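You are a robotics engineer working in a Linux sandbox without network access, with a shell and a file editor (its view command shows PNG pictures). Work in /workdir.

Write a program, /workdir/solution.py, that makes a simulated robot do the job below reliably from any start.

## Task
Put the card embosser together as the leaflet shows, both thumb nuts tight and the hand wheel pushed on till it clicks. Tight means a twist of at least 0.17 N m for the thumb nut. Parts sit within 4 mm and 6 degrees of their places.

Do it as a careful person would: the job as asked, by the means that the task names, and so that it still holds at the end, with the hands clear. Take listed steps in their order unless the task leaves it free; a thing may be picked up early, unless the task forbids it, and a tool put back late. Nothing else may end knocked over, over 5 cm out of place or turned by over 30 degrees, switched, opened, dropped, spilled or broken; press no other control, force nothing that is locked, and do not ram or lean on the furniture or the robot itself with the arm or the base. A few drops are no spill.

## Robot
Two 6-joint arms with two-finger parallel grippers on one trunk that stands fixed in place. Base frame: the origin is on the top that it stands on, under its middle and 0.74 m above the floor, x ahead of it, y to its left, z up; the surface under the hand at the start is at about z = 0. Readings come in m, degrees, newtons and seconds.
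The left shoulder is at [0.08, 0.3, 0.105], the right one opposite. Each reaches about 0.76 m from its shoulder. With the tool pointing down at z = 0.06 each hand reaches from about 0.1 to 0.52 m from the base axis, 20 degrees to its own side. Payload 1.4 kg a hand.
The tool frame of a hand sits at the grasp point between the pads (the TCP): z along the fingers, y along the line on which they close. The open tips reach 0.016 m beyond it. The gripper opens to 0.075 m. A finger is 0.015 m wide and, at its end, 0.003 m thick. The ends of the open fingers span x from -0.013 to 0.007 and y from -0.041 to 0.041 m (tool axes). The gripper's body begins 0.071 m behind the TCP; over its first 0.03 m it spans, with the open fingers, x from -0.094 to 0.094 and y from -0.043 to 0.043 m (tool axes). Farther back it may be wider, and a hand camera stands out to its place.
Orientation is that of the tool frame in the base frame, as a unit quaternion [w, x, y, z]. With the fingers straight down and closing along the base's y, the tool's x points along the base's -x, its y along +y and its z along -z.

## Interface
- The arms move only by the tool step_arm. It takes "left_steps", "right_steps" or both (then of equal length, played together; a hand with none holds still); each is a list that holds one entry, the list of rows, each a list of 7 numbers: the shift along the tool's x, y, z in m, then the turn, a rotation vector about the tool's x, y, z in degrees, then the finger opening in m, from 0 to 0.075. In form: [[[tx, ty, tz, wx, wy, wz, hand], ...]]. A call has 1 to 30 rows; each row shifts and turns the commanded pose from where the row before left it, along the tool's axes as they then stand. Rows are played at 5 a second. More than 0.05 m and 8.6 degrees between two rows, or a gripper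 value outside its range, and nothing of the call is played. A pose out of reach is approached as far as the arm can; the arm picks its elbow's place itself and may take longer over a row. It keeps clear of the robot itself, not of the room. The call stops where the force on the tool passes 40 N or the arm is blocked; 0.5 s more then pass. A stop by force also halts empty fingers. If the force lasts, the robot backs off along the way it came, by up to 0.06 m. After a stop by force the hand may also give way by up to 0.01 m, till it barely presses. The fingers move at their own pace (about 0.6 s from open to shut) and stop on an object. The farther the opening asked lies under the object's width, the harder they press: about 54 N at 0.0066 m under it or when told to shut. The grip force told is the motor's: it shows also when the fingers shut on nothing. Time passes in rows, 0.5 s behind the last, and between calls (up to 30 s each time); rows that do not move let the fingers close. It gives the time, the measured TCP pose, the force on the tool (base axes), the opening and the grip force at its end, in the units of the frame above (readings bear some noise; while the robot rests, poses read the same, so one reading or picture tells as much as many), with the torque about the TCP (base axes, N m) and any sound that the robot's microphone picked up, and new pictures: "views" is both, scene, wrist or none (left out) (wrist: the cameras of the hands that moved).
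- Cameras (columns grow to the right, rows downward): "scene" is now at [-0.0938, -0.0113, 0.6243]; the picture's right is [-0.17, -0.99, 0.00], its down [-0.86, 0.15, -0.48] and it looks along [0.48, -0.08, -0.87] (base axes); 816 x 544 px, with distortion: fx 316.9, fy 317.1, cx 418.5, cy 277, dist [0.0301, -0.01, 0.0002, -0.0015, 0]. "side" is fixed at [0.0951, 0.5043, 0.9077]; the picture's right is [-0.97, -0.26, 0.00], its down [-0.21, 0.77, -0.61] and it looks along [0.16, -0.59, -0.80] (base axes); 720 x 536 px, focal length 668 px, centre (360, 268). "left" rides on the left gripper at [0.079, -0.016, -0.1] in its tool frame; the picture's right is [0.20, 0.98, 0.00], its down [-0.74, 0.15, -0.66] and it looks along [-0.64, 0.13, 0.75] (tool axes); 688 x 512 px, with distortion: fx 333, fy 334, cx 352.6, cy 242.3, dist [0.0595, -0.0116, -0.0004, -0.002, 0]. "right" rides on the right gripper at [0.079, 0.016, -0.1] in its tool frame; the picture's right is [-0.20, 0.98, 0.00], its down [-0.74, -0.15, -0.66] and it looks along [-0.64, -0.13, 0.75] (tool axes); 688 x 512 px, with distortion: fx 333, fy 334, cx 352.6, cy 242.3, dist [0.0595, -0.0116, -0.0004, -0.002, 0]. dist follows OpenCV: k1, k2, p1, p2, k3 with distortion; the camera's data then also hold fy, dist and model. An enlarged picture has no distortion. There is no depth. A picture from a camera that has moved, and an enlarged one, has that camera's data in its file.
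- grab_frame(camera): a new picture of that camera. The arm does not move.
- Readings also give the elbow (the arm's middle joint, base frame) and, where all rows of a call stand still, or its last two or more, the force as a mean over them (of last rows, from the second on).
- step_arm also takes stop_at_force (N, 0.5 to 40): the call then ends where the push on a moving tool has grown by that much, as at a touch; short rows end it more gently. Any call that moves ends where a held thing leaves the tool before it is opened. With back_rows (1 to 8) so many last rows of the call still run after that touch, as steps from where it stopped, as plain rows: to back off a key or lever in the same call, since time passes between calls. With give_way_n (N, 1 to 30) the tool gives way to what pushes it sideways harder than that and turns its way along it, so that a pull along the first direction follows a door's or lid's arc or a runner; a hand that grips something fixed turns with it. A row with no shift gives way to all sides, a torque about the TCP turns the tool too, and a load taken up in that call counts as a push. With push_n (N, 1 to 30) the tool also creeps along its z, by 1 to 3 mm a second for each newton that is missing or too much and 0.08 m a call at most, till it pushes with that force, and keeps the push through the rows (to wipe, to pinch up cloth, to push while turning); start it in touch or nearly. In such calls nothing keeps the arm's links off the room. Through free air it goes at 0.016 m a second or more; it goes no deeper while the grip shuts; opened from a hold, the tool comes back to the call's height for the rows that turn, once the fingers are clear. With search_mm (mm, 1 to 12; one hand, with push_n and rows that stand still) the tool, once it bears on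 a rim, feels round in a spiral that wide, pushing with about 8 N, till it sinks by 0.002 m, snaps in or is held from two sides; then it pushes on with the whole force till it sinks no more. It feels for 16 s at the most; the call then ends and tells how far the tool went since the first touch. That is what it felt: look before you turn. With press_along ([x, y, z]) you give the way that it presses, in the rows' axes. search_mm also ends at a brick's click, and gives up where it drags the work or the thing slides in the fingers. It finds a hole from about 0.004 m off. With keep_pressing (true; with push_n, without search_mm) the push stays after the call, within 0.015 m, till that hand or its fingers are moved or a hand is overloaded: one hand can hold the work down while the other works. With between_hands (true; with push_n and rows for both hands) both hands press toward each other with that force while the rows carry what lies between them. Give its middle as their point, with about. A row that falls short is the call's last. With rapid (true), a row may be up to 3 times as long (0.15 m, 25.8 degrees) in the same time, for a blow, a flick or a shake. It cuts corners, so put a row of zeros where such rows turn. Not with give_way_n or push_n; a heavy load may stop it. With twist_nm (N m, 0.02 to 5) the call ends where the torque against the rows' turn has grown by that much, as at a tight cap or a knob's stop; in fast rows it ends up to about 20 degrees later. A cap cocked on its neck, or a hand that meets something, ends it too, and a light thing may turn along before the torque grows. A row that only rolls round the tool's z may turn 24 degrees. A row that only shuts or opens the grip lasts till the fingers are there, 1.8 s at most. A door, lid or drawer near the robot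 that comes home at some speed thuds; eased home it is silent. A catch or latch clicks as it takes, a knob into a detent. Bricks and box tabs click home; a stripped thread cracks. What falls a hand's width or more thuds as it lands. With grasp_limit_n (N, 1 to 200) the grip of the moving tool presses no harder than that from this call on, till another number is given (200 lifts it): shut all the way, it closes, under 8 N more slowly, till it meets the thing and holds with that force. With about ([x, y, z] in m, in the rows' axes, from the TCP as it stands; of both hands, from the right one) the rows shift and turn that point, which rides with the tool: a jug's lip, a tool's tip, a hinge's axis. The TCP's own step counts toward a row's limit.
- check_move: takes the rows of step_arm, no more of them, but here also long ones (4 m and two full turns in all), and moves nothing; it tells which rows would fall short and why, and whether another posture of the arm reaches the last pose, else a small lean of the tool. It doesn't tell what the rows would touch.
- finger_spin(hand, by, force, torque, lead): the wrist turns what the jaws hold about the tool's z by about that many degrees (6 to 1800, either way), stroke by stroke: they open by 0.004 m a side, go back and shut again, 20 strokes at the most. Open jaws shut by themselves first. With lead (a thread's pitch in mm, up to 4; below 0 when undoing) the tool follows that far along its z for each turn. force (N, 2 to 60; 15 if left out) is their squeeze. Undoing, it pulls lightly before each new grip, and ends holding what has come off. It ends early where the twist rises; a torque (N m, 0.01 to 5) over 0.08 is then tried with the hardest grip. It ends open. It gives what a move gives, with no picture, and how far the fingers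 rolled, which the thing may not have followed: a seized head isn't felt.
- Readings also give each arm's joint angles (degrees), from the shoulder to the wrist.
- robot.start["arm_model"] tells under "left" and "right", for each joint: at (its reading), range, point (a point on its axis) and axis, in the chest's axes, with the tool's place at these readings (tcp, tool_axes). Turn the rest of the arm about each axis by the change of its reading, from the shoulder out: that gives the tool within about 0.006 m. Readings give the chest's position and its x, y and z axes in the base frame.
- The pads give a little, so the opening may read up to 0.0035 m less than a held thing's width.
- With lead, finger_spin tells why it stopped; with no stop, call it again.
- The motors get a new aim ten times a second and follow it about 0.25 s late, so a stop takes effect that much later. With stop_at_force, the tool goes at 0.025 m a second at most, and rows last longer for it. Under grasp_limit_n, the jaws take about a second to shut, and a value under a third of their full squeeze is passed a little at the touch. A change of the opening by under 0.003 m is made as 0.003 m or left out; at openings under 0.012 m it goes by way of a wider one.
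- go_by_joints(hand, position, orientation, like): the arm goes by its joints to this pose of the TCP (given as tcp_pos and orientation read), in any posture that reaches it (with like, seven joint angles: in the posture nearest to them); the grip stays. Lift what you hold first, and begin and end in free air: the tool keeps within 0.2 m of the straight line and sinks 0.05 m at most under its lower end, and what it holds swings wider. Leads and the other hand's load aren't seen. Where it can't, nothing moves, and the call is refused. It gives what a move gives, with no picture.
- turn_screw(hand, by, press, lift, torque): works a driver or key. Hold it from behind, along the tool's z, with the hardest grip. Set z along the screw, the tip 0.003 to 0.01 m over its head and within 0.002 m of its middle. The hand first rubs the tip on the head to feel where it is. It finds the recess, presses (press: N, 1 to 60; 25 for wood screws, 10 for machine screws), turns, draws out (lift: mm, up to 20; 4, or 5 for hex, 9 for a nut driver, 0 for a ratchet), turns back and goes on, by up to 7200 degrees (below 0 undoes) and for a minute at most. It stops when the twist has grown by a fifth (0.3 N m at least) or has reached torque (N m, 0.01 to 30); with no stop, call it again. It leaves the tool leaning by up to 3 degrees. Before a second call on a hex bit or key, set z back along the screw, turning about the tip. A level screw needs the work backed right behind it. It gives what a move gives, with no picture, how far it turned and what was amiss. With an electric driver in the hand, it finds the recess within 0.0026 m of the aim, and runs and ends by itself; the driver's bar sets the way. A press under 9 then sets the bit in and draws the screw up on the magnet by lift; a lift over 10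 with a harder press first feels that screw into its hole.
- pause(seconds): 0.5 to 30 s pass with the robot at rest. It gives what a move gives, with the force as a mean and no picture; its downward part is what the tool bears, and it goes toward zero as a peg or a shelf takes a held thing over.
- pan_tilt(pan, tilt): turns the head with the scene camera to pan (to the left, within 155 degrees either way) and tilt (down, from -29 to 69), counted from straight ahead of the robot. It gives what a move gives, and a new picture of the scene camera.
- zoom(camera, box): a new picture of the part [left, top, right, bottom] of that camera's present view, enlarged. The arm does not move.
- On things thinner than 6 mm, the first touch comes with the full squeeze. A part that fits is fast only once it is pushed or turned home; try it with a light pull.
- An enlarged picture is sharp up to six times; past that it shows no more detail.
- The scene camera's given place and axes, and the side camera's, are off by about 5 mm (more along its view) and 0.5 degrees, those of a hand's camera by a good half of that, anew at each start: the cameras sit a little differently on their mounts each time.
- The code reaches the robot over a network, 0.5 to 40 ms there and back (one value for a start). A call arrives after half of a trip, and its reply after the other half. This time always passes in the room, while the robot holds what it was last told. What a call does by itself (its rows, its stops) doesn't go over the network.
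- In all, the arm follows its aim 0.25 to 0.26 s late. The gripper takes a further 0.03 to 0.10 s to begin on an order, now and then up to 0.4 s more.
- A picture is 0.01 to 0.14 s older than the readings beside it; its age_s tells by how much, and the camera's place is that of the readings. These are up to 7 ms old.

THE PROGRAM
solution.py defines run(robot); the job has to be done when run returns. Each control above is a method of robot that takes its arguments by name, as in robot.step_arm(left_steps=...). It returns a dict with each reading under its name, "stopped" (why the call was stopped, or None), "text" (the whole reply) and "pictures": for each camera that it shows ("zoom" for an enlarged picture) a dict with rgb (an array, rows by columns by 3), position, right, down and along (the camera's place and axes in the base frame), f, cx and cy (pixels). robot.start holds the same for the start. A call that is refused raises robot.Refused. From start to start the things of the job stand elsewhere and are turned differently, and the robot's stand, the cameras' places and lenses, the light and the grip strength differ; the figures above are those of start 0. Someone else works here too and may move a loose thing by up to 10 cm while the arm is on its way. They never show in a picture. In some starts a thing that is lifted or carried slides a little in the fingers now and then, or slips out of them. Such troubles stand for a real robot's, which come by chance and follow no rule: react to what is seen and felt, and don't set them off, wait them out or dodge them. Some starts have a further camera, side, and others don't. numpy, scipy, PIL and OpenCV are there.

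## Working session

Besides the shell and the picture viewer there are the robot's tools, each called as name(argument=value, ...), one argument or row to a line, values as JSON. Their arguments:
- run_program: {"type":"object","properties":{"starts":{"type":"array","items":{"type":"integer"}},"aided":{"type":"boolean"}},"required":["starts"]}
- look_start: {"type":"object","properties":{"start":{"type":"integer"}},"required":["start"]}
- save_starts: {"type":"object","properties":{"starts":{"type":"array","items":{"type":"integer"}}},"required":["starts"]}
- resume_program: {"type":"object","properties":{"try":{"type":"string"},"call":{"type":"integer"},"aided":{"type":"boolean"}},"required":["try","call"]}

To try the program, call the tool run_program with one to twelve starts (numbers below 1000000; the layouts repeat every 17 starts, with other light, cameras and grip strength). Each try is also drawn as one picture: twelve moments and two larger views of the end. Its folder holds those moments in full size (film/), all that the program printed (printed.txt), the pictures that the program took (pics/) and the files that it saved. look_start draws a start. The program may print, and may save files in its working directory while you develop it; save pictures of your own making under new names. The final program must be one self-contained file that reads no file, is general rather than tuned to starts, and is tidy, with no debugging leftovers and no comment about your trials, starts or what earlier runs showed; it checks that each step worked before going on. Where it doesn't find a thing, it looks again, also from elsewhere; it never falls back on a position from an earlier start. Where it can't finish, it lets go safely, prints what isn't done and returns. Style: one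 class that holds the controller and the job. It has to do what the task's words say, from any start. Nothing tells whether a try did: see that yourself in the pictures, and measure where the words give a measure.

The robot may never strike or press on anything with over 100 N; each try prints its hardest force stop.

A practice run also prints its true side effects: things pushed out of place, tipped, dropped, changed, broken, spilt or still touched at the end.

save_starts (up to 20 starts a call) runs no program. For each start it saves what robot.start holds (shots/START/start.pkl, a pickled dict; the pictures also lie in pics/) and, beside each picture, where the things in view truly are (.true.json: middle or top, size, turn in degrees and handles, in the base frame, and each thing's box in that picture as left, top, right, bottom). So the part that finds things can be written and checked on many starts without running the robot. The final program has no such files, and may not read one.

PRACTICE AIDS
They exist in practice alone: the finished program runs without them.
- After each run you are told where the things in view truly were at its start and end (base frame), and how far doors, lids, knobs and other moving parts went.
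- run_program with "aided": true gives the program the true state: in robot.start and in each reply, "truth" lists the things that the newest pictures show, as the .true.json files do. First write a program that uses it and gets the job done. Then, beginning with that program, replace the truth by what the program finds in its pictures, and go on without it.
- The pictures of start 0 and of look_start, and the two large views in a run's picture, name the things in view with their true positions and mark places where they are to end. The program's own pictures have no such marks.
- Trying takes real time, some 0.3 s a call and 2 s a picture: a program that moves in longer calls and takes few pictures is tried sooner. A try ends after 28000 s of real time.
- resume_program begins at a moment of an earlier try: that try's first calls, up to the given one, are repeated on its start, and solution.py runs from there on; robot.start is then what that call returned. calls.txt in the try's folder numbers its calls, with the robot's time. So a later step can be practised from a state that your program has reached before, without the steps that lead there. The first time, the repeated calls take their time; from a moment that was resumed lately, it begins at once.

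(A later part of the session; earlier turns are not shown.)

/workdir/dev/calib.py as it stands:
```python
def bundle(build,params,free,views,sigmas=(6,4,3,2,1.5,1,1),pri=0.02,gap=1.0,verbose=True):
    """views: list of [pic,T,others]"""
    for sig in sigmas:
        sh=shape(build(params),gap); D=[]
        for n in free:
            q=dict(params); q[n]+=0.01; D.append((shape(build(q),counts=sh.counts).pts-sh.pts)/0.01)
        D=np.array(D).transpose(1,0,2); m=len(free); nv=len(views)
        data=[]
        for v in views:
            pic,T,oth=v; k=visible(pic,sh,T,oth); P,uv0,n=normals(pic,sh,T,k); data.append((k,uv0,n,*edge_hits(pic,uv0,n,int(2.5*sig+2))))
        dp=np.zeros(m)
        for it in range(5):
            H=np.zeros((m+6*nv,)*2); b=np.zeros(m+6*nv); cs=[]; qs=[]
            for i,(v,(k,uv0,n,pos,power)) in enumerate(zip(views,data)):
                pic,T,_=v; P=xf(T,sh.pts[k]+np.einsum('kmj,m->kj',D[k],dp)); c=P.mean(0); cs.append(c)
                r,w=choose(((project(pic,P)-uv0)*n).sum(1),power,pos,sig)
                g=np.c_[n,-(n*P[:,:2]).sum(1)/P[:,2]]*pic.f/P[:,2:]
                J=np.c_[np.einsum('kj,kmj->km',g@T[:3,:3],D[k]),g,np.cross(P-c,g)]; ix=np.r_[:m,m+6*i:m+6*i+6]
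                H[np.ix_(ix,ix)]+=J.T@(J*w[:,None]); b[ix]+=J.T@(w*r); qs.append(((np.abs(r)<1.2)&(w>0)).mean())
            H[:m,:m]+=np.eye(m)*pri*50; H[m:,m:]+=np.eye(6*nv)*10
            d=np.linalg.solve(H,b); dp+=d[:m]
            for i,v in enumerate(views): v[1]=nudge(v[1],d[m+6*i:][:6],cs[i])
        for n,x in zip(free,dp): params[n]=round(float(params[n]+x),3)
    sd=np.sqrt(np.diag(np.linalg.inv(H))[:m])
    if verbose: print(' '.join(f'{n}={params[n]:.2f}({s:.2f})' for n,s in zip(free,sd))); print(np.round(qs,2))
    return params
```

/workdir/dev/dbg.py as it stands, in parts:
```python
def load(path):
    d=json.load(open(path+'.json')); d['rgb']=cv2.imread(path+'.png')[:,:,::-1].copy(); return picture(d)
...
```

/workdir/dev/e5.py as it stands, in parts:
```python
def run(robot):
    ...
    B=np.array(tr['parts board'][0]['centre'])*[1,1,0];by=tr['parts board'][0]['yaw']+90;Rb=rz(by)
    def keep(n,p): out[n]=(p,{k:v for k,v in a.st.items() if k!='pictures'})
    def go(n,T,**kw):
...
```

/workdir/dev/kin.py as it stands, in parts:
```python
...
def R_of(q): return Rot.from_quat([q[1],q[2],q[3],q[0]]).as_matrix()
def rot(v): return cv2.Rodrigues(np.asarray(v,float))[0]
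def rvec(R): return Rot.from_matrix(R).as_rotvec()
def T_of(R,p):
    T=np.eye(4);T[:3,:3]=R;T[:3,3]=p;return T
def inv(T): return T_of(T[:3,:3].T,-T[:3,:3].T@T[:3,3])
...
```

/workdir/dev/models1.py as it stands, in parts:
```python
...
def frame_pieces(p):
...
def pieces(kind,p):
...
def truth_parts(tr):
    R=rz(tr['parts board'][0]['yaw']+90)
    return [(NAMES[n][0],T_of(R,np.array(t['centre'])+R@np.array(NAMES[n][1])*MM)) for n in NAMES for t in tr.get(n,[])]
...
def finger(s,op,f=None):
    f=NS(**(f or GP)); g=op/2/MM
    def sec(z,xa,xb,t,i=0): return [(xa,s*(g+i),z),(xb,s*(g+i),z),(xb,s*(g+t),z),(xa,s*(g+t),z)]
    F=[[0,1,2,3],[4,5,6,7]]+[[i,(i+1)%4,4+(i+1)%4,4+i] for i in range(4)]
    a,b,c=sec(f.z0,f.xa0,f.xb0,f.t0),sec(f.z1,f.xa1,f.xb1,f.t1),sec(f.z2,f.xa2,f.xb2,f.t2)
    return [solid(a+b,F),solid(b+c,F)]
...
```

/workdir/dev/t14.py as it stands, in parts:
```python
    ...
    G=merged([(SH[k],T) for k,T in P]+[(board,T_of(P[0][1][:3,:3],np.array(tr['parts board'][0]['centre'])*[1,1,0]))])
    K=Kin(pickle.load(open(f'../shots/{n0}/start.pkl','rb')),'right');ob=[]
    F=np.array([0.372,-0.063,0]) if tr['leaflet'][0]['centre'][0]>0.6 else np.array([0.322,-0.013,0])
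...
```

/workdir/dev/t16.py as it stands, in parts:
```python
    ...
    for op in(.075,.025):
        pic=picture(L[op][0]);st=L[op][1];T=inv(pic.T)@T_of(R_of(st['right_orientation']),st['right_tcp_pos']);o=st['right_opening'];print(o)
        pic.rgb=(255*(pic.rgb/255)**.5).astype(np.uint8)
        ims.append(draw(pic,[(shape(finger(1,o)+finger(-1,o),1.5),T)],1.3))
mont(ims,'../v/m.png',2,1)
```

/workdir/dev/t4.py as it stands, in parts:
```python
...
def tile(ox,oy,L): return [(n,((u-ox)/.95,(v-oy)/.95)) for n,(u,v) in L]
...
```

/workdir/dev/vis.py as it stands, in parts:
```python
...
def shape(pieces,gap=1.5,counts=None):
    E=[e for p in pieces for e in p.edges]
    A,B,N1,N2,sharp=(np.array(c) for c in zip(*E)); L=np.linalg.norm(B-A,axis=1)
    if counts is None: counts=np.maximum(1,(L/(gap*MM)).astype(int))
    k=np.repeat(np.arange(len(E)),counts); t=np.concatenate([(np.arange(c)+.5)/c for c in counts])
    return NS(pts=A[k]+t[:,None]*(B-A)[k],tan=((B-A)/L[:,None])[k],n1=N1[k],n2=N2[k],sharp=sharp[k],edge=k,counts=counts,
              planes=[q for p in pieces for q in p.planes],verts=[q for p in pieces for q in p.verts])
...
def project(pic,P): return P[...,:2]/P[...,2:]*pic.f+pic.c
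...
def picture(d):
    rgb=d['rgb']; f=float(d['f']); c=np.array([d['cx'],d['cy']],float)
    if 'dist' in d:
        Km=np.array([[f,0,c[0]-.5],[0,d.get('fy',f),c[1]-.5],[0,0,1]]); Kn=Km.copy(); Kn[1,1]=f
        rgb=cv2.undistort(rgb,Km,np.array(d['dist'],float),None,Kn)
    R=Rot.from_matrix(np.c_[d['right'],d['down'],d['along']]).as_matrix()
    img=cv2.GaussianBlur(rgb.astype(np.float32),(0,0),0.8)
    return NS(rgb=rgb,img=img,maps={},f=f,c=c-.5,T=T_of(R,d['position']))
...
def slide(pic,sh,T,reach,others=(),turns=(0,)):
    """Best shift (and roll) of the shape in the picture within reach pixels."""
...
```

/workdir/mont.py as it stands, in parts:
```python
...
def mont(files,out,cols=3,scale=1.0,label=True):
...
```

View /workdir/v/m.png

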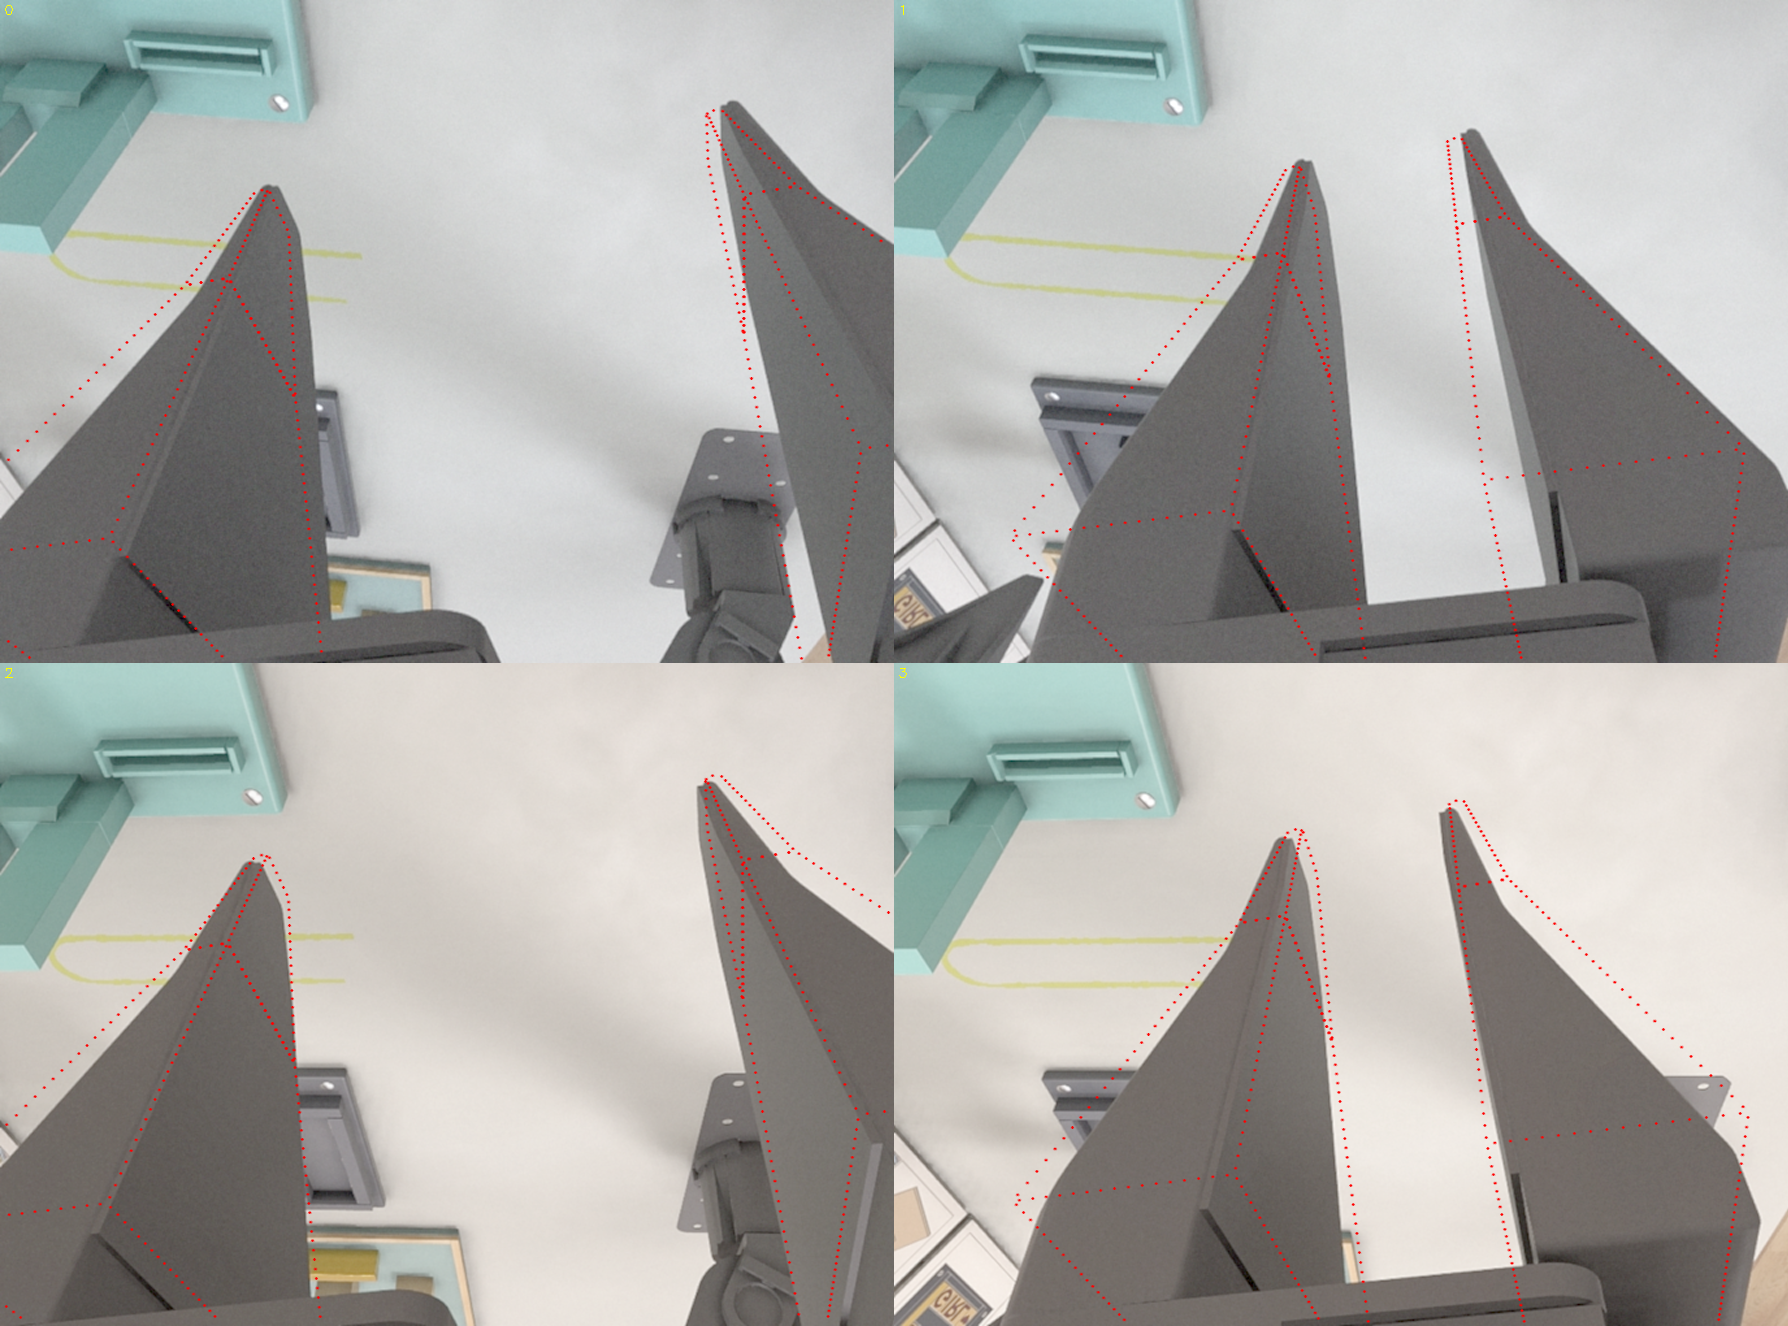

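```bash
cd /workdir/dev; cat > t17.py <<'E'
for f in ['kin','vis','dbg','models1','calib']: exec(open(f+'.py').read())
import glob
from scipy.optimize import least_squares
G=dict(z0=15.5,xa0=-4,xb0=6,t0=2.3,z1=-12,xa1=-20,xb1=8,t1=7,z2=-55,xa2=-60,xb2=12,t2=21,i0=0,i1=0,i2=0)
def lines_of(g,op):
    f=NS(**g);h=op/2/MM;out=[]
    for s in(1,-1):
        P=lambda x,t,z:np.array([x,s*(h+t),z])
        out+=[(P(f.xb0,f.t0,f.z0),P(f.xb1,f.t1,f.z1)),(P(f.xb1,f.t1,f.z1),P(f.xb2,f.t2,f.z2)),(P(f.xb0,0,f.z0),P(f.xb0,f.t0,f.z0)),
              (P(f.xb0,0,f.z0),P(f.xa0,0,f.z0)),(P(f.xa0,0,f.z0),P(f.xa2,0,f.z2))]
    return out
def pts(g,op):
    out=[];tan=[]
    for k,(a,b) in enumerate(lines_of(g,op)):
        n=[14,14,3,8,20][k%5];t=np.linspace(*[(.1,.9),(.08,.8),(.35,.65),(.2,.8),(.06,.6)][k%5],n)[:,None];out.append(a+t*(b-a));tan.append(np.tile((b-a)/np.linalg.norm(b-a),(n,1)))
    return np.vstack(out)*MM,np.vstack(tan)
groups=[]
for n0 in range(17):
    S=pickle.load(open(f'../shots/{n0}/start.pkl','rb'))
    for h in('right','left'):
        pic=picture(S['pictures'][h]);g=[(pic,inv(pic.T)@T_of(R_of(S[h+'_orientation']),S[h+'_tcp_pos']),S[h+'_opening'])]
        if h=='right' and n0 in(0,1,2,3,5,6,7,13):
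            L=pickle.load(open(f'../runs/009_start{n0}/log.pkl','rb'))
            for op in(.075,.025):
                pic=picture(L[op][0]);st=L[op][1];g.append((pic,inv(pic.T)@T_of(R_of(st['right_orientation']),st['right_tcp_pos']),st['right_opening']))
        groups.append((n0,h,g))
from scipy.ndimage import distance_transform_edt as edt
def sdf(pic):
    v=cv2.GaussianBlur(pic.rgb.max(2).astype(np.float32),(0,0),.7);v=cv2.resize(v,None,fx=2,fy=2,interpolation=cv2.INTER_CUBIC)
    mx=cv2.dilate(v,np.ones((11,11)));mn=cv2.erode(v,np.ones((11,11)));th=np.where(mx-mn>50,(mx+mn)/2,85)
    m=v<th;return ((edt(~m)-edt(m))/2).astype(np.float32)
for _,_,g in groups:
    for pic,_,_ in g: pic.sd=sdf(pic)
from scipy.ndimage import map_coordinates as mc
def rg(x,g,P):
    out=[]
    for pic,T,op in g:
        uv=(project(pic,xf(T_of(rot(np.radians(x[3:])),x[:3]*MM)@T,P[op]))+.5)*2-.5
        out.append(mc(pic.sd,uv.T[::-1],order=1,mode='nearest')*(500/pic.f)**.5)
    return np.concatenate(out)
free=['z0','xa0','xb0','t0','z1','xb1','t1','xa2','xb2','t2'];X=np.zeros((len(groups),6))
ops={op for _,_,g in groups for _,_,op in g}
pri=np.array([2.2]*3+[.25]*3)
for sc in(8,3,1):
    P={op:pts(G,op)[0] for op in ops}
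    for i,(_,_,g) in enumerate(groups): X[i]=least_squares(lambda x:np.r_[np.arcsinh(rg(x,g,P)/sc),x/pri],X[i],diff_step=None,x_scale=pri,jac='3-point').x
from scipy.sparse import lil_matrix
def allres(y,sc):
    g_=dict(G,**dict(zip(free,y[:len(free)])));P={op:pts(g_,op)[0] for op in ops};Xs=y[len(free):].reshape(-1,6)
    return [np.r_[np.arcsinh(rg(x,g,P)/sc),x/pri] for x,(_,_,g) in zip(Xs,groups)]
y=np.r_[[G[k] for k in free],X.ravel()];r=allres(y,1);Sp=lil_matrix((sum(map(len,r)),len(y)));o=0
for i,a in enumerate(r): Sp[o:o+len(a),:len(free)]=1;Sp[o:o+len(a),len(free)+6*i:len(free)+6*i+6]=1;o+=len(a)
for sc in(3,1,.6):
    for it in range(8):
        r0=np.concatenate(allres(y,sc));J=np.zeros((len(r0),len(y)))
        for k in range(len(free)):
            e=np.zeros(len(y));e[k]=.03;J[:,k]=(np.concatenate(allres(y+e,sc))-np.concatenate(allres(y-e,sc)))/.06
        for k in range(6):
            e=np.zeros(len(y));e[len(free)+k::6]=.02;d=(np.concatenate(allres(y+e,sc))-np.concatenate(allres(y-e,sc)))/.04
            J[:,len(free)+k::6]=d[:,None]*Sp[:,len(free)+k::6].toarray()
        y-=.7*np.linalg.solve(J.T@J+.05*np.eye(len(y)),J.T@r0)
G.update(zip(free,y[:len(free)].round(2)));print(G);X=y[len(free):].reshape(-1,6);print(X.mean(0),X.std(0))
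P={op:pts(G,op)[0] for op in ops};ims=[]
for x,(n0,h,g) in zip(X,groups):
    if len(g)>1:
        T=g[1][1];C=inv(T_of(rot(np.radians(x[3:])),x[:3]*MM)@T);print(n0,x.round(1),'mount in cam axes',((T@C)[:3,3]*1e3).round(1),np.median(np.abs(rg(x,g,P))).round(2))
        if n0<2:
            for pic,T,op in g[1:]:
                im=cv2.resize((255*(pic.rgb/255)**.5).astype(np.uint8)[:,:,::-1],None,fx=1.2,fy=1.2)
                for u,v in (project(pic,xf(T_of(rot(np.radians(x[3:])),x[:3]*MM)@T,P[op]))+.5)*1.2-.5: cv2.circle(im,(int(u*16),int(v*16)),16,(0,0,255),-1,cv2.LINE_AA,4)
                ims.append(im[:450])
mont(ims,'../v/m.png',2,1)
E
time python3 t17.py
```

```text
{'z0': np.float64(12.7), 'xa0': np.float64(-5.58), 'xb0': np.float64(6.75), 't0': np.float64(2.85), 'z1': np.float64(-14.5), 'xa1': -20, 'xb1': np.float64(7.36), 't1': np.float64(7.07), 'z2': -55, 'xa2': np.float64(-56.02), 'xb2': np.float64(7.92), 't2': np.float64(23.35), 'i0': 0, 'i1': 0, 'i2': 0}
[-0.232  -1.3977  2.5321 -0.0328 -0.0539 -0.0265] [1.5097 1.2774 3.2445 0.1749 0.2189 0.2112]
0 [ 3.2 -2.9  1.8 -0.2 -0.4 -0.2] mount in cam axes [-3.2  2.9 -1.7] 0.78
1 [-2.3 -0.9  2.6 -0.3  0.4 -0.3] mount in cam axes [ 2.3  0.9 -2.6] 0.88
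2 [ 0.3 -3.4 -1.9 -0.1 -0.3 -0.1] mount in cam axes [-0.3  3.4  1.9] 1.19
3 [-1.1 -1.4  1.   0.  -0.1 -0.4] mount in cam axes [ 1.1  1.4 -1. ] 0.59
5 [-1.1 -1.4  5.5 -0.3 -0.5 -0. ] mount in cam axes [ 1.1  1.4 -5.5] 1.37
6 [-0.8 -1.9  5.3 -0.3 -0.4  0.3] mount in cam axes [ 0.7  2.  -5.3] 0.75
7 [-2.4 -4.2  0.1  0.  -0.  -0.2] mount in cam axes [ 2.4  4.2 -0.2] 1.23
13 [ 0.1 -1.1  4.9 -0.4 -0.1  0.1] mount in cam axes [-0.1  1.1 -4.9] 0.85
real	0m10.465s
user	0m12.675s
sys	0m0.619s
```

View /workdir/v/m.png

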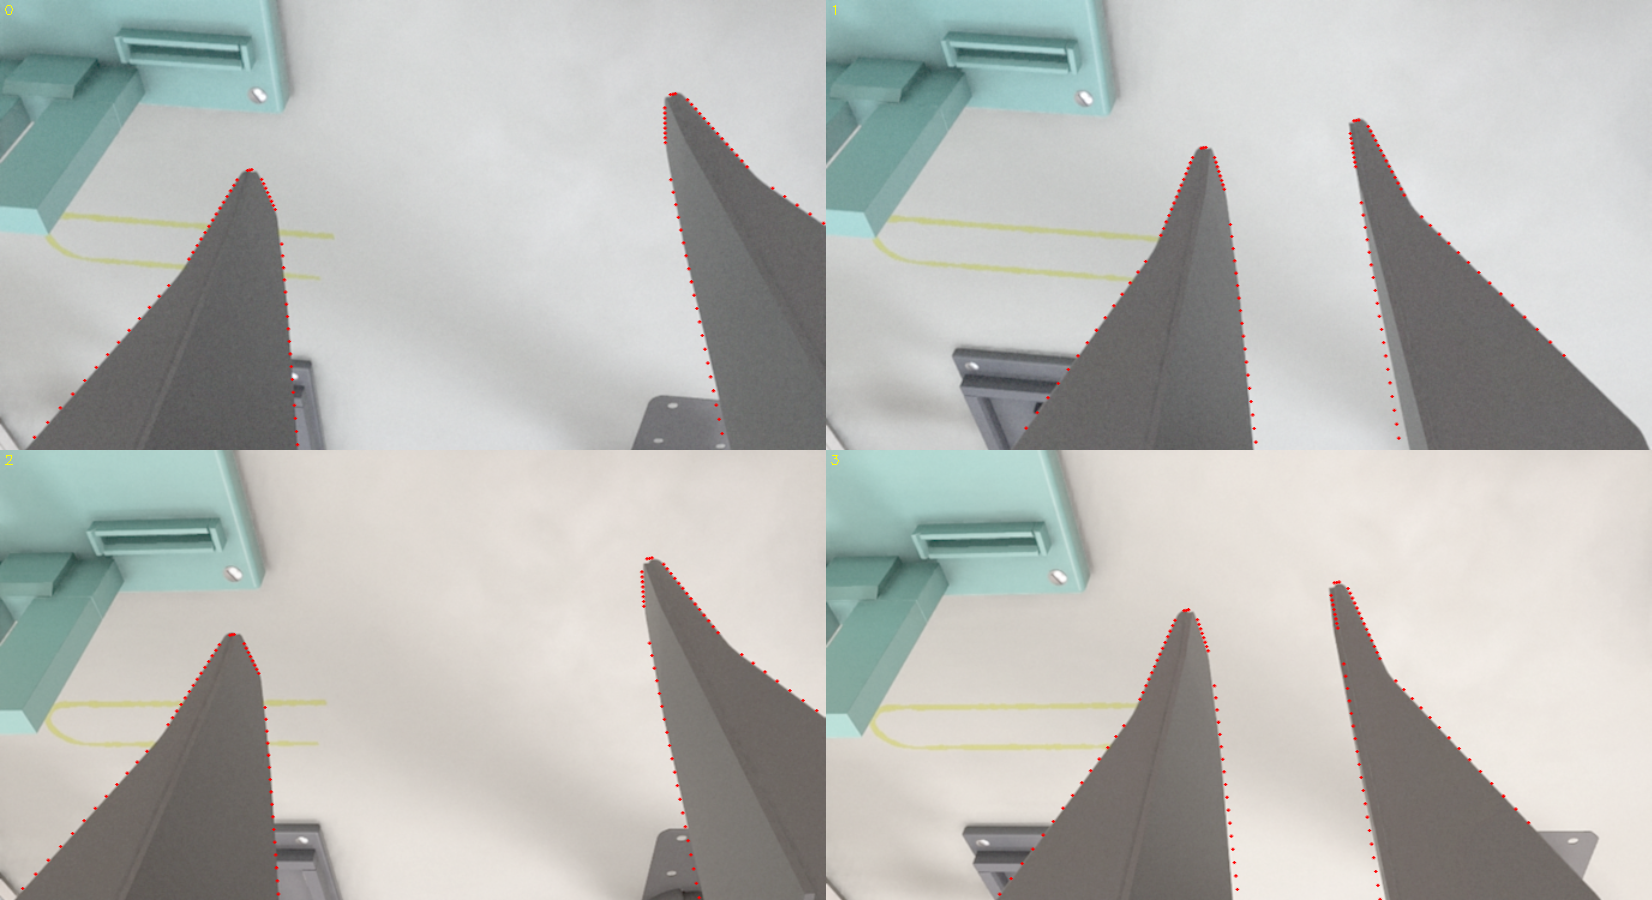

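```bash
cd /workdir/dev; python3 - <<'E'
s=open('t17.py').read()
s=s.replace("(P(f.xb0,0,f.z0),P(f.xb0,f.t0,f.z0)),","(P(f.xb0,f.i0,f.z0),P(f.xb0,f.t0,f.z0)),")
s=s.replace("(P(f.xb0,0,f.z0),P(f.xa0,0,f.z0)),(P(f.xa0,0,f.z0),P(f.xa2,0,f.z2))]","(P(f.xb0,f.i0,f.z0),P(f.xa0,f.i1,f.z0)),(P(f.xa0,f.i1,f.z0),P(f.xa2,f.i2,f.z2))]")
s=s.replace("'xb2','t2'];","'xb2','t2','i0','i1','i2'];").replace("pri=np.array([2.2]*3+[.25]*3)","pri=np.array([1.8,1.8,3]+[.25]*3)*.5").replace("for it in range(8)","for it in range(14)")
s=s.replace("print(G)","print({k:float(v) for k,v in G.items()})")
open('t17.py','w').write(s)
E
time python3 t17.py
```

```text
{'z0': 12.1, 'xa0': -3.78, 'xb0': 7.87, 't0': 2.76, 'z1': -14.59, 'xa1': -20.0, 'xb1': 8.09, 't1': 7.22, 'z2': -55.0, 'xa2': -61.99, 'xb2': 8.43, 't2': 23.74, 'i0': 0.16, 'i1': -0.38, 'i2': 2.32}
[-0.2352 -0.7773  3.4544  0.0362 -0.0555 -0.0258] [1.5164 1.2396 3.2438 0.1162 0.1438 0.1756]
0 [ 3.  -1.9  2.7  0.  -0.3 -0.2] mount in cam axes [-3.   1.9 -2.7] 0.69
1 [-1.9  0.2  3.5 -0.   0.3 -0.2] mount in cam axes [ 1.9 -0.1 -3.4] 0.96
2 [ 0.4 -2.5 -1.   0.1 -0.3 -0. ] mount in cam axes [-0.4  2.5  1. ] 0.97
3 [-1.1 -0.7  1.8  0.1 -0.  -0.4] mount in cam axes [ 1.1  0.7 -1.8] 0.55
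5 [-1.4 -0.4  6.6 -0.1 -0.4  0.1] mount in cam axes [ 1.3  0.4 -6.6] 1.07
6 [-0.9 -0.9  6.1  0.  -0.3  0.2] mount in cam axes [ 0.8  0.9 -6.1] 0.78
7 [-2.4 -3.4  1.   0.2  0.1 -0.1] mount in cam axes [ 2.4  3.4 -1. ] 1.13
13 [ 0.3  0.1  5.8 -0.  -0.1  0.2] mount in cam axes [-0.3 -0.1 -5.8] 0.74
real	0m13.119s
user	0m17.275s
sys	0m0.643s
```

```bash
cd /workdir/dev; cat >> t17.py <<'E'
seg=np.concatenate([[k]*[14,14,3,8,20][k%5] for k in range(10)])
for x,(n0,h,g) in zip(X,groups):
    if len(g)>1 and n0<4:
        r=rg(x,g,P).reshape(3,-1)
        for a in r: print(n0,np.array([a[seg==k].mean() for k in range(10)]).round(1))
E
python3 t17.py | tail -12; cat ../runs/009_start1/pics/011_zoom.json; cat ../runs/009_start1/pics/000_right.json
```

```text
0 [ 0.7 -0.  -1.5 -1.3 -3.4 -2.4 -3.  -3.4  0.6  0.7]
0 [ -0.  -25.1  -0.    0.5  -1.   -0.2   0.4   0.6   0.8  -0.4]
0 [-1.  -0.1 -0.3  0.6  0.8  0.1 -0.7 -0.3  0.1 -0.3]
1 [-0.6 -1.1 -1.3 -0.7 -0.9 -1.1 -1.4 -1.7 -0.7 -0.1]
1 [ -0.6 -16.    1.2   1.2  -5.3   0.8   0.9  -0.8  -0.9  -2.6]
1 [-0.   0.7  1.4 -1.8 -1.2  0.3  0.1  1.   1.1  1.6]
2 [-1.7 -1.2  2.1  3.1  2.3  0.   0.1  0.6 -1.1 -4.5]
2 [  1.9 -22.2   1.8  -0.1  -3.1  -2.7  -1.6  -3.8  -6.8   1.5]
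2 [-0.5  0.7  1.  -0.8  0.6 -0.2  0.3 -1.7 -0.2 -0. ]
3 [-1.  -0.1  0.1  0.  -1.9 -0.1 -0.3  0.  -0.4 -1. ]
3 [  0.3 -17.2   0.2   0.1  -1.6  -0.3  -0.5   1.2   1.1  -1.5]
3 [-0.5  0.1  0.3 -2.1 -0.3  0.1 -1.8  0.5  0.4 -0. ]
{"position": [0.1951, -0.1819, 0.2724], "right": [-0.9985, 0.027, -0.0486], "down": [-0.0161, 0.6965, 0.7175], "along": [0.0532, 0.7171, -0.6949], "f": 625.6, "cx": 374.4, "cy": 208.7, "age_s": 0.095}{"position": [0.3209, -0.2779, 0.2233], "right": [0.2087, 0.9779, 0.0105], "down": [0.7519, -0.1672, 0.6377], "along": [0.6254, -0.1252, -0.7701], "f": 333.0, "cx": 352.6, "cy": 242.3, "fy": 334.0, "dist": [0.0595, -0.0116, -0.0004, -0.002, 0], "model": "radial", "age_s": 0.11}
```

```bash
cd /workdir/dev; cat > t18.py <<'E'
for f in ['kin','vis','dbg','models1','calib']: exec(open(f+'.py').read())
import glob
G=dict(z0=15.7,xa0=-4,xb0=7,t0=2.8,z1=-11.5,xb1=7,t1=7.2,z2=-52,xa2=-60,xb2=7,t2=23.5,i0=0,i1=0,i2=1.5)
def build(g,op=.075):
    f=NS(**g);h=op/2/MM;out=[];n=np.array([1.,0,0])
    for s in(1,-1):
        P=lambda x,t,z:np.array([x,s*(h+t),z])*MM
        L=[(P(f.xb0,f.t0,f.z0),P(f.xb1,f.t1,f.z1)),(P(f.xb1,f.t1,f.z1),P(f.xb2,f.t2,f.z2)),(P(f.xb0,f.i0,f.z0),P(f.xb0,f.t0,f.z0)),
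              (P(f.xb0,f.i0,f.z0),P(f.xa0,f.i1,f.z0)),(P(f.xa0,f.i1,f.z0),P(f.xa2,f.i2,f.z2))]
        for (a,b),(u,v) in zip(L,[(.05,.95),(.05,.6),(.3,.7),(.15,.85),(.04,.6)]): out.append((a+u*(b-a),a+v*(b-a),n,n,True))
    return [NS(planes=[],verts=[],edges=out)]
views=[];T0=[];sh=shape(build(G),.7);names=[]
for n0 in (0,1,2,3,5,6,7,13):
    L=pickle.load(open(f'../runs/009_start{n0}/log.pkl','rb'))
    for n in(.075,'s1','s2','f1'):
        pic=picture(L[n][0]);st=L[n][1];T=inv(pic.T)@T_of(R_of(st['right_orientation']),st['right_tcp_pos']);T0.append(T)
        T,sc=slide(pic,sh,T,30);T,q,nk=fit(pic,sh,T,(),(6,4,3,2,1),(.004,.003));views.append([pic,T,()]);names.append((n0,n))
import types
src=open('calib.py').read().replace("H[m:,m:]+=np.eye(6*nv)*10","H[m:,m:]+=np.diag([10,10,10,1e8,1e8,1e8]*nv)");exec(src)
bundle(build,G,['xa0','t0','z1','t1','xa2','t2','i1','i2'],views,sigmas=(3,2,1.5,1,1),gap=.7)
sh=shape(build(G),.7);D=[]
for v,T,n in zip(views,T0,names):
    T1,q,nk=fit(v[0],sh,T_of(T[:3,:3],v[1][:3,3]),(),(3,2,1,1),(.01,.002));D.append((T1-T)[:3,3]*1e3);print(n,D[-1].round(1),np.degrees(rvec(T1[:3,:3]@T[:3,:3].T)).round(2),round(q,2))
print(np.mean(D,0),G)
E
python3 t18.py
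```

```text
xa0=-5.48(0.12) t0=2.77(0.06) z1=-11.03(0.12) t1=7.50(0.06) xa2=-64.58(0.25) t2=24.61(0.07) i1=-0.28(0.05) i2=2.67(0.07)
[0.96 0.98 0.97 0.96 0.97 1.   0.97 0.98 0.94 1.   0.99 1.   0.96 1.   0.96 0.97 0.98 1.   0.99 0.99 0.97 0.98 0.98 0.96 0.96 1.   0.95 0.98 0.94 1.   0.98
 0.97]
(0, 0.075) [ 2.2  0.1 -1. ] [-0.01 -0.04 -0.12] 0.97
(0, 's1') [ 2.1 -0.  -0.7] [-0.02 -0.03 -0.1 ] 0.99
(0, 's2') [ 2.  -0.  -0.9] [-0.01 -0.03 -0.11] 0.98
(0, 'f1') [ 2.2 -0.1 -0.8] [-0.02 -0.03 -0.09] 0.96
(1, 0.075) [-1.2  2.   0.5] [-0.01 -0.04 -0.01] 0.98
(1, 's1') [-1.8  2.3  0.4] [-0.01  0.    0.03] 1.0
(1, 's2') [-1.7  2.3  0.2] [-0.    0.    0.02] 0.98
(1, 'f1') [-1.6  2.3  0.2] [-0.01  0.    0.01] 0.99
(2, 0.075) [-0.7 -0.1 -5.3] [-0.02  0.    0.03] 0.96
(2, 's1') [-0.5 -0.5 -5.9] [-0.01  0.   -0.  ] 1.0
(2, 's2') [-0.2 -0.7 -5.5] [0.   0.01 0.02] 0.99
(2, 'f1') [-0.  -0.9 -5.5] [-0.    0.01  0.02] 1.0
(3, 0.075) [-1.4  1.1 -1.7] [ 0.   -0.03 -0.15] 0.97
(3, 's1') [-1.   0.7 -1.5] [-0.   -0.01 -0.06] 1.0
(3, 's2') [-1.1  0.5 -1.8] [-0.   -0.01 -0.05] 0.97
(3, 'f1') [-0.8  0.9 -1.6] [ 0.02  0.   -0.03] 0.98
(5, 0.075) [-2.5  2.   2.3] [-0.04 -0.01 -0.  ] 0.98
(5, 's1') [-1.9  2.2  2.4] [-0.02  0.01  0.02] 1.0
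(5, 's2') [-1.8  1.8  2.1] [-0.02  0.01  0.01] 0.99
(5, 'f1') [-1.9  2.2  2.2] [-0.03 -0.   -0.01] 0.99
(6, 0.075) [-2.   0.9  2.5] [0.01 0.01 0.11] 0.99
(6, 's1') [-1.5  1.5  2.7] [-0.    0.02  0.09] 1.0
(6, 's2') [-1.5  1.1  2.7] [-0.01  0.02  0.08] 0.98
(6, 'f1') [-1.3  1.3  2.6] [-0.01  0.02  0.07] 0.97
(7, 0.075) [-2.1 -1.9 -2.4] [ 0.04 -0.    0.01] 0.97
(7, 's1') [-2.6 -1.3 -2.4] [0.01 0.02 0.07] 1.0
(7, 's2') [-2.4 -1.2 -2.1] [0.01 0.01 0.01] 0.98
(7, 'f1') [-2.5 -1.5 -2.4] [-0.01  0.01  0.02] 0.98
(13, 0.075) [-0.4  2.   2.1] [-0.01  0.01  0.09] 0.96
(13, 's1') [0.  2.2 1.5] [0.02 0.04 0.11] 1.0
(13, 's2') [-0.1  2.   2.1] [-0.01  0.03  0.08] 1.0
(13, 'f1') [-0.2  2.6  1.9] [0.   0.03 0.1 ] 0.97
[-0.8824  0.8115 -0.4131] {'z0': 15.7, 'xa0': -5.481, 'xb0': 7, 't0': 2.77, 'z1': -11.034, 'xb1': 7, 't1': 7.496, 'z2': -52, 'xa2': -64.577, 'xb2': 7, 't2': 24.612, 'i0': 0, 'i1': -0.279, 'i2': 2.675}
```

```bash
cd /workdir/dev; cat > t19.py <<'E'
for f in ['kin','vis','dbg','models1','calib']: exec(open(f+'.py').read())
import glob
I=pickle.load(open('init1.pkl','rb'));SH={k:shape(pieces(k,p)) for k,p in PP.items()};fr=shape(frame_pieces(FP))
hand=shape(finger(1,.075)+finger(-1,.075)+[box(-94,2,-70,70,-100,-58)])
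Tc=T_of(Rot.from_matrix([[-0.2025,-0.7374,-0.6435],[0.9793,-0.1523,-0.1332],[0,-0.658,0.754]]).as_matrix(),[0.0788,0.0162,-0.1003])
def sil(pic,sh,T):
    m=np.zeros(pic.rgb.shape[:2],np.uint8)
    for V in sh.verts:
        P=xf(T,V)
        if P[:,2].min()>.01: cv2.fillConvexPoly(m,cv2.convexHull(np.round(project(pic,P)).astype(np.int32)),1)
    return m
S={};ims=[]
for d in sorted(glob.glob('../runs/009*')):
    L=pickle.load(open(d+'/log.pkl','rb'));P=truth_parts(L['truth']);tr=L['truth']
    for n in('s1','s2','k1','r1','f2'):
        pic=picture(L[n][0]);G=I[d,n];im=pic.img+3
        hm=cv2.dilate(sil(pic,shape(finger(1,.075)+finger(-1,.075)),inv(Tc)),np.ones((15,15)));hm[370:]=1
        ch=np.log(im[...,[0,2]]/im[...,1:2]);v=np.log(im.mean(2))
        ok=(hm==0)&(im.min(2)>70)&(im.max(2)<250)&(np.abs(ch).max(2)<.22);w=np.median(ch[ok],0);lv=np.median(v[ok])
        if n=='s2': print(d[-7:],w.round(2),np.exp(lv).round());ims.append(pic.rgb[:330,:,::-1])
        items=[('frame',fr,G)] if n[0]=='f' else [(k,SH[k],G@W) for k,W in P]
        M=[sil(pic,s,T) for _,s,T in items];tot=sum(M)
        if n[0]!='f':
            b=sil(pic,shape([box(-145,145,-125,125,0,6)]),G@T_of(P[0][1][:3,:3],np.array(tr['parts board'][0]['centre'])*[1,1,0]));b[tot>0]=0;items.append(('board',0,0));M.append(b)
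        for (k,_,_),m in zip(items,M):
            m=(cv2.erode(m,np.ones((5,5)))>0)&(tot<=1)&(hm==0)&(pic.rgb.max(2)>0)
            if m.sum()>50: x=np.c_[ch[m]-w,v[m]-lv];S.setdefault(k,[]).append(x[np.random.randint(len(x),size=200)])
for k,x in S.items():
    x=np.vstack(x);print(k,*[np.percentile(x[:,i],[2,10,50,90,98]).round(2) for i in range(3)])
mont(ims,'../v/m.png',3,.75)
E
python3 t19.py
```

```text
_start0 [-0.01 -0.01] 154.0
_start1 [ 0.06 -0.07] 186.0
start13 [ 0.11 -0.11] 156.0
_start2 [ 0.16 -0.11] 182.0
_start3 [ 0.1  -0.05] 178.0
_start5 [ 0.09 -0.07] 154.0
_start6 [ 0.09 -0.11] 165.0
_start7 [ 0.07 -0.02] 145.0
rubber [-0.01  0.01  0.04  0.11  0.21] [-0.13  0.    0.07  0.11  0.13] [-1.97 -1.78 -1.24 -0.82 -0.16]
fluted [-0.03 -0.01  0.02  0.14  0.18] [-0.26 -0.18  0.01  0.03  0.05] [-0.97 -0.63 -0.26  0.02  0.21]
bearing [0.18 0.22 0.3  0.47 0.52] [-1.81 -1.58 -0.96 -0.77 -0.61] [-1.29 -1.06 -0.54 -0.28 -0.14]
pressure [0.66 0.84 1.   1.08 1.16] [-0.14 -0.05  0.17  0.22  0.23] [-1.43 -1.15 -0.46 -0.3  -0.21]
bridge [-0.11 -0.04 -0.    0.02  0.05] [-0.03  0.01  0.02  0.03  0.04] [-0.29  0.1   0.29  0.38  0.46]
nut [0.24 0.25 0.27 0.42 0.54] [-1.61 -1.29 -0.97 -0.88 -0.81] [-1.66 -0.79 -0.43 -0.33 -0.29]
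wheel [0.23 0.27 0.32 0.37 0.41] [0.42 0.49 0.57 0.63 0.66] [-1.12 -0.97 -0.62 -0.34 -0.25]
board [0.12 0.14 0.17 0.21 0.24] [-0.32 -0.3  -0.25 -0.21 -0.19] [-1.07 -0.62 -0.22 -0.02  0.07]
table [0.25 0.32 0.39 0.57 0.6 ] [-0.08 -0.02  0.16  0.18  0.19] [-1.71 -1.24 -0.05  0.18  0.2 ]
frame [-0.58 -0.52 -0.43 -0.36 -0.17] [-0.06 -0.04 -0.01  0.    0.01] [-1.19 -0.87 -0.49 -0.29 -0.11]
```

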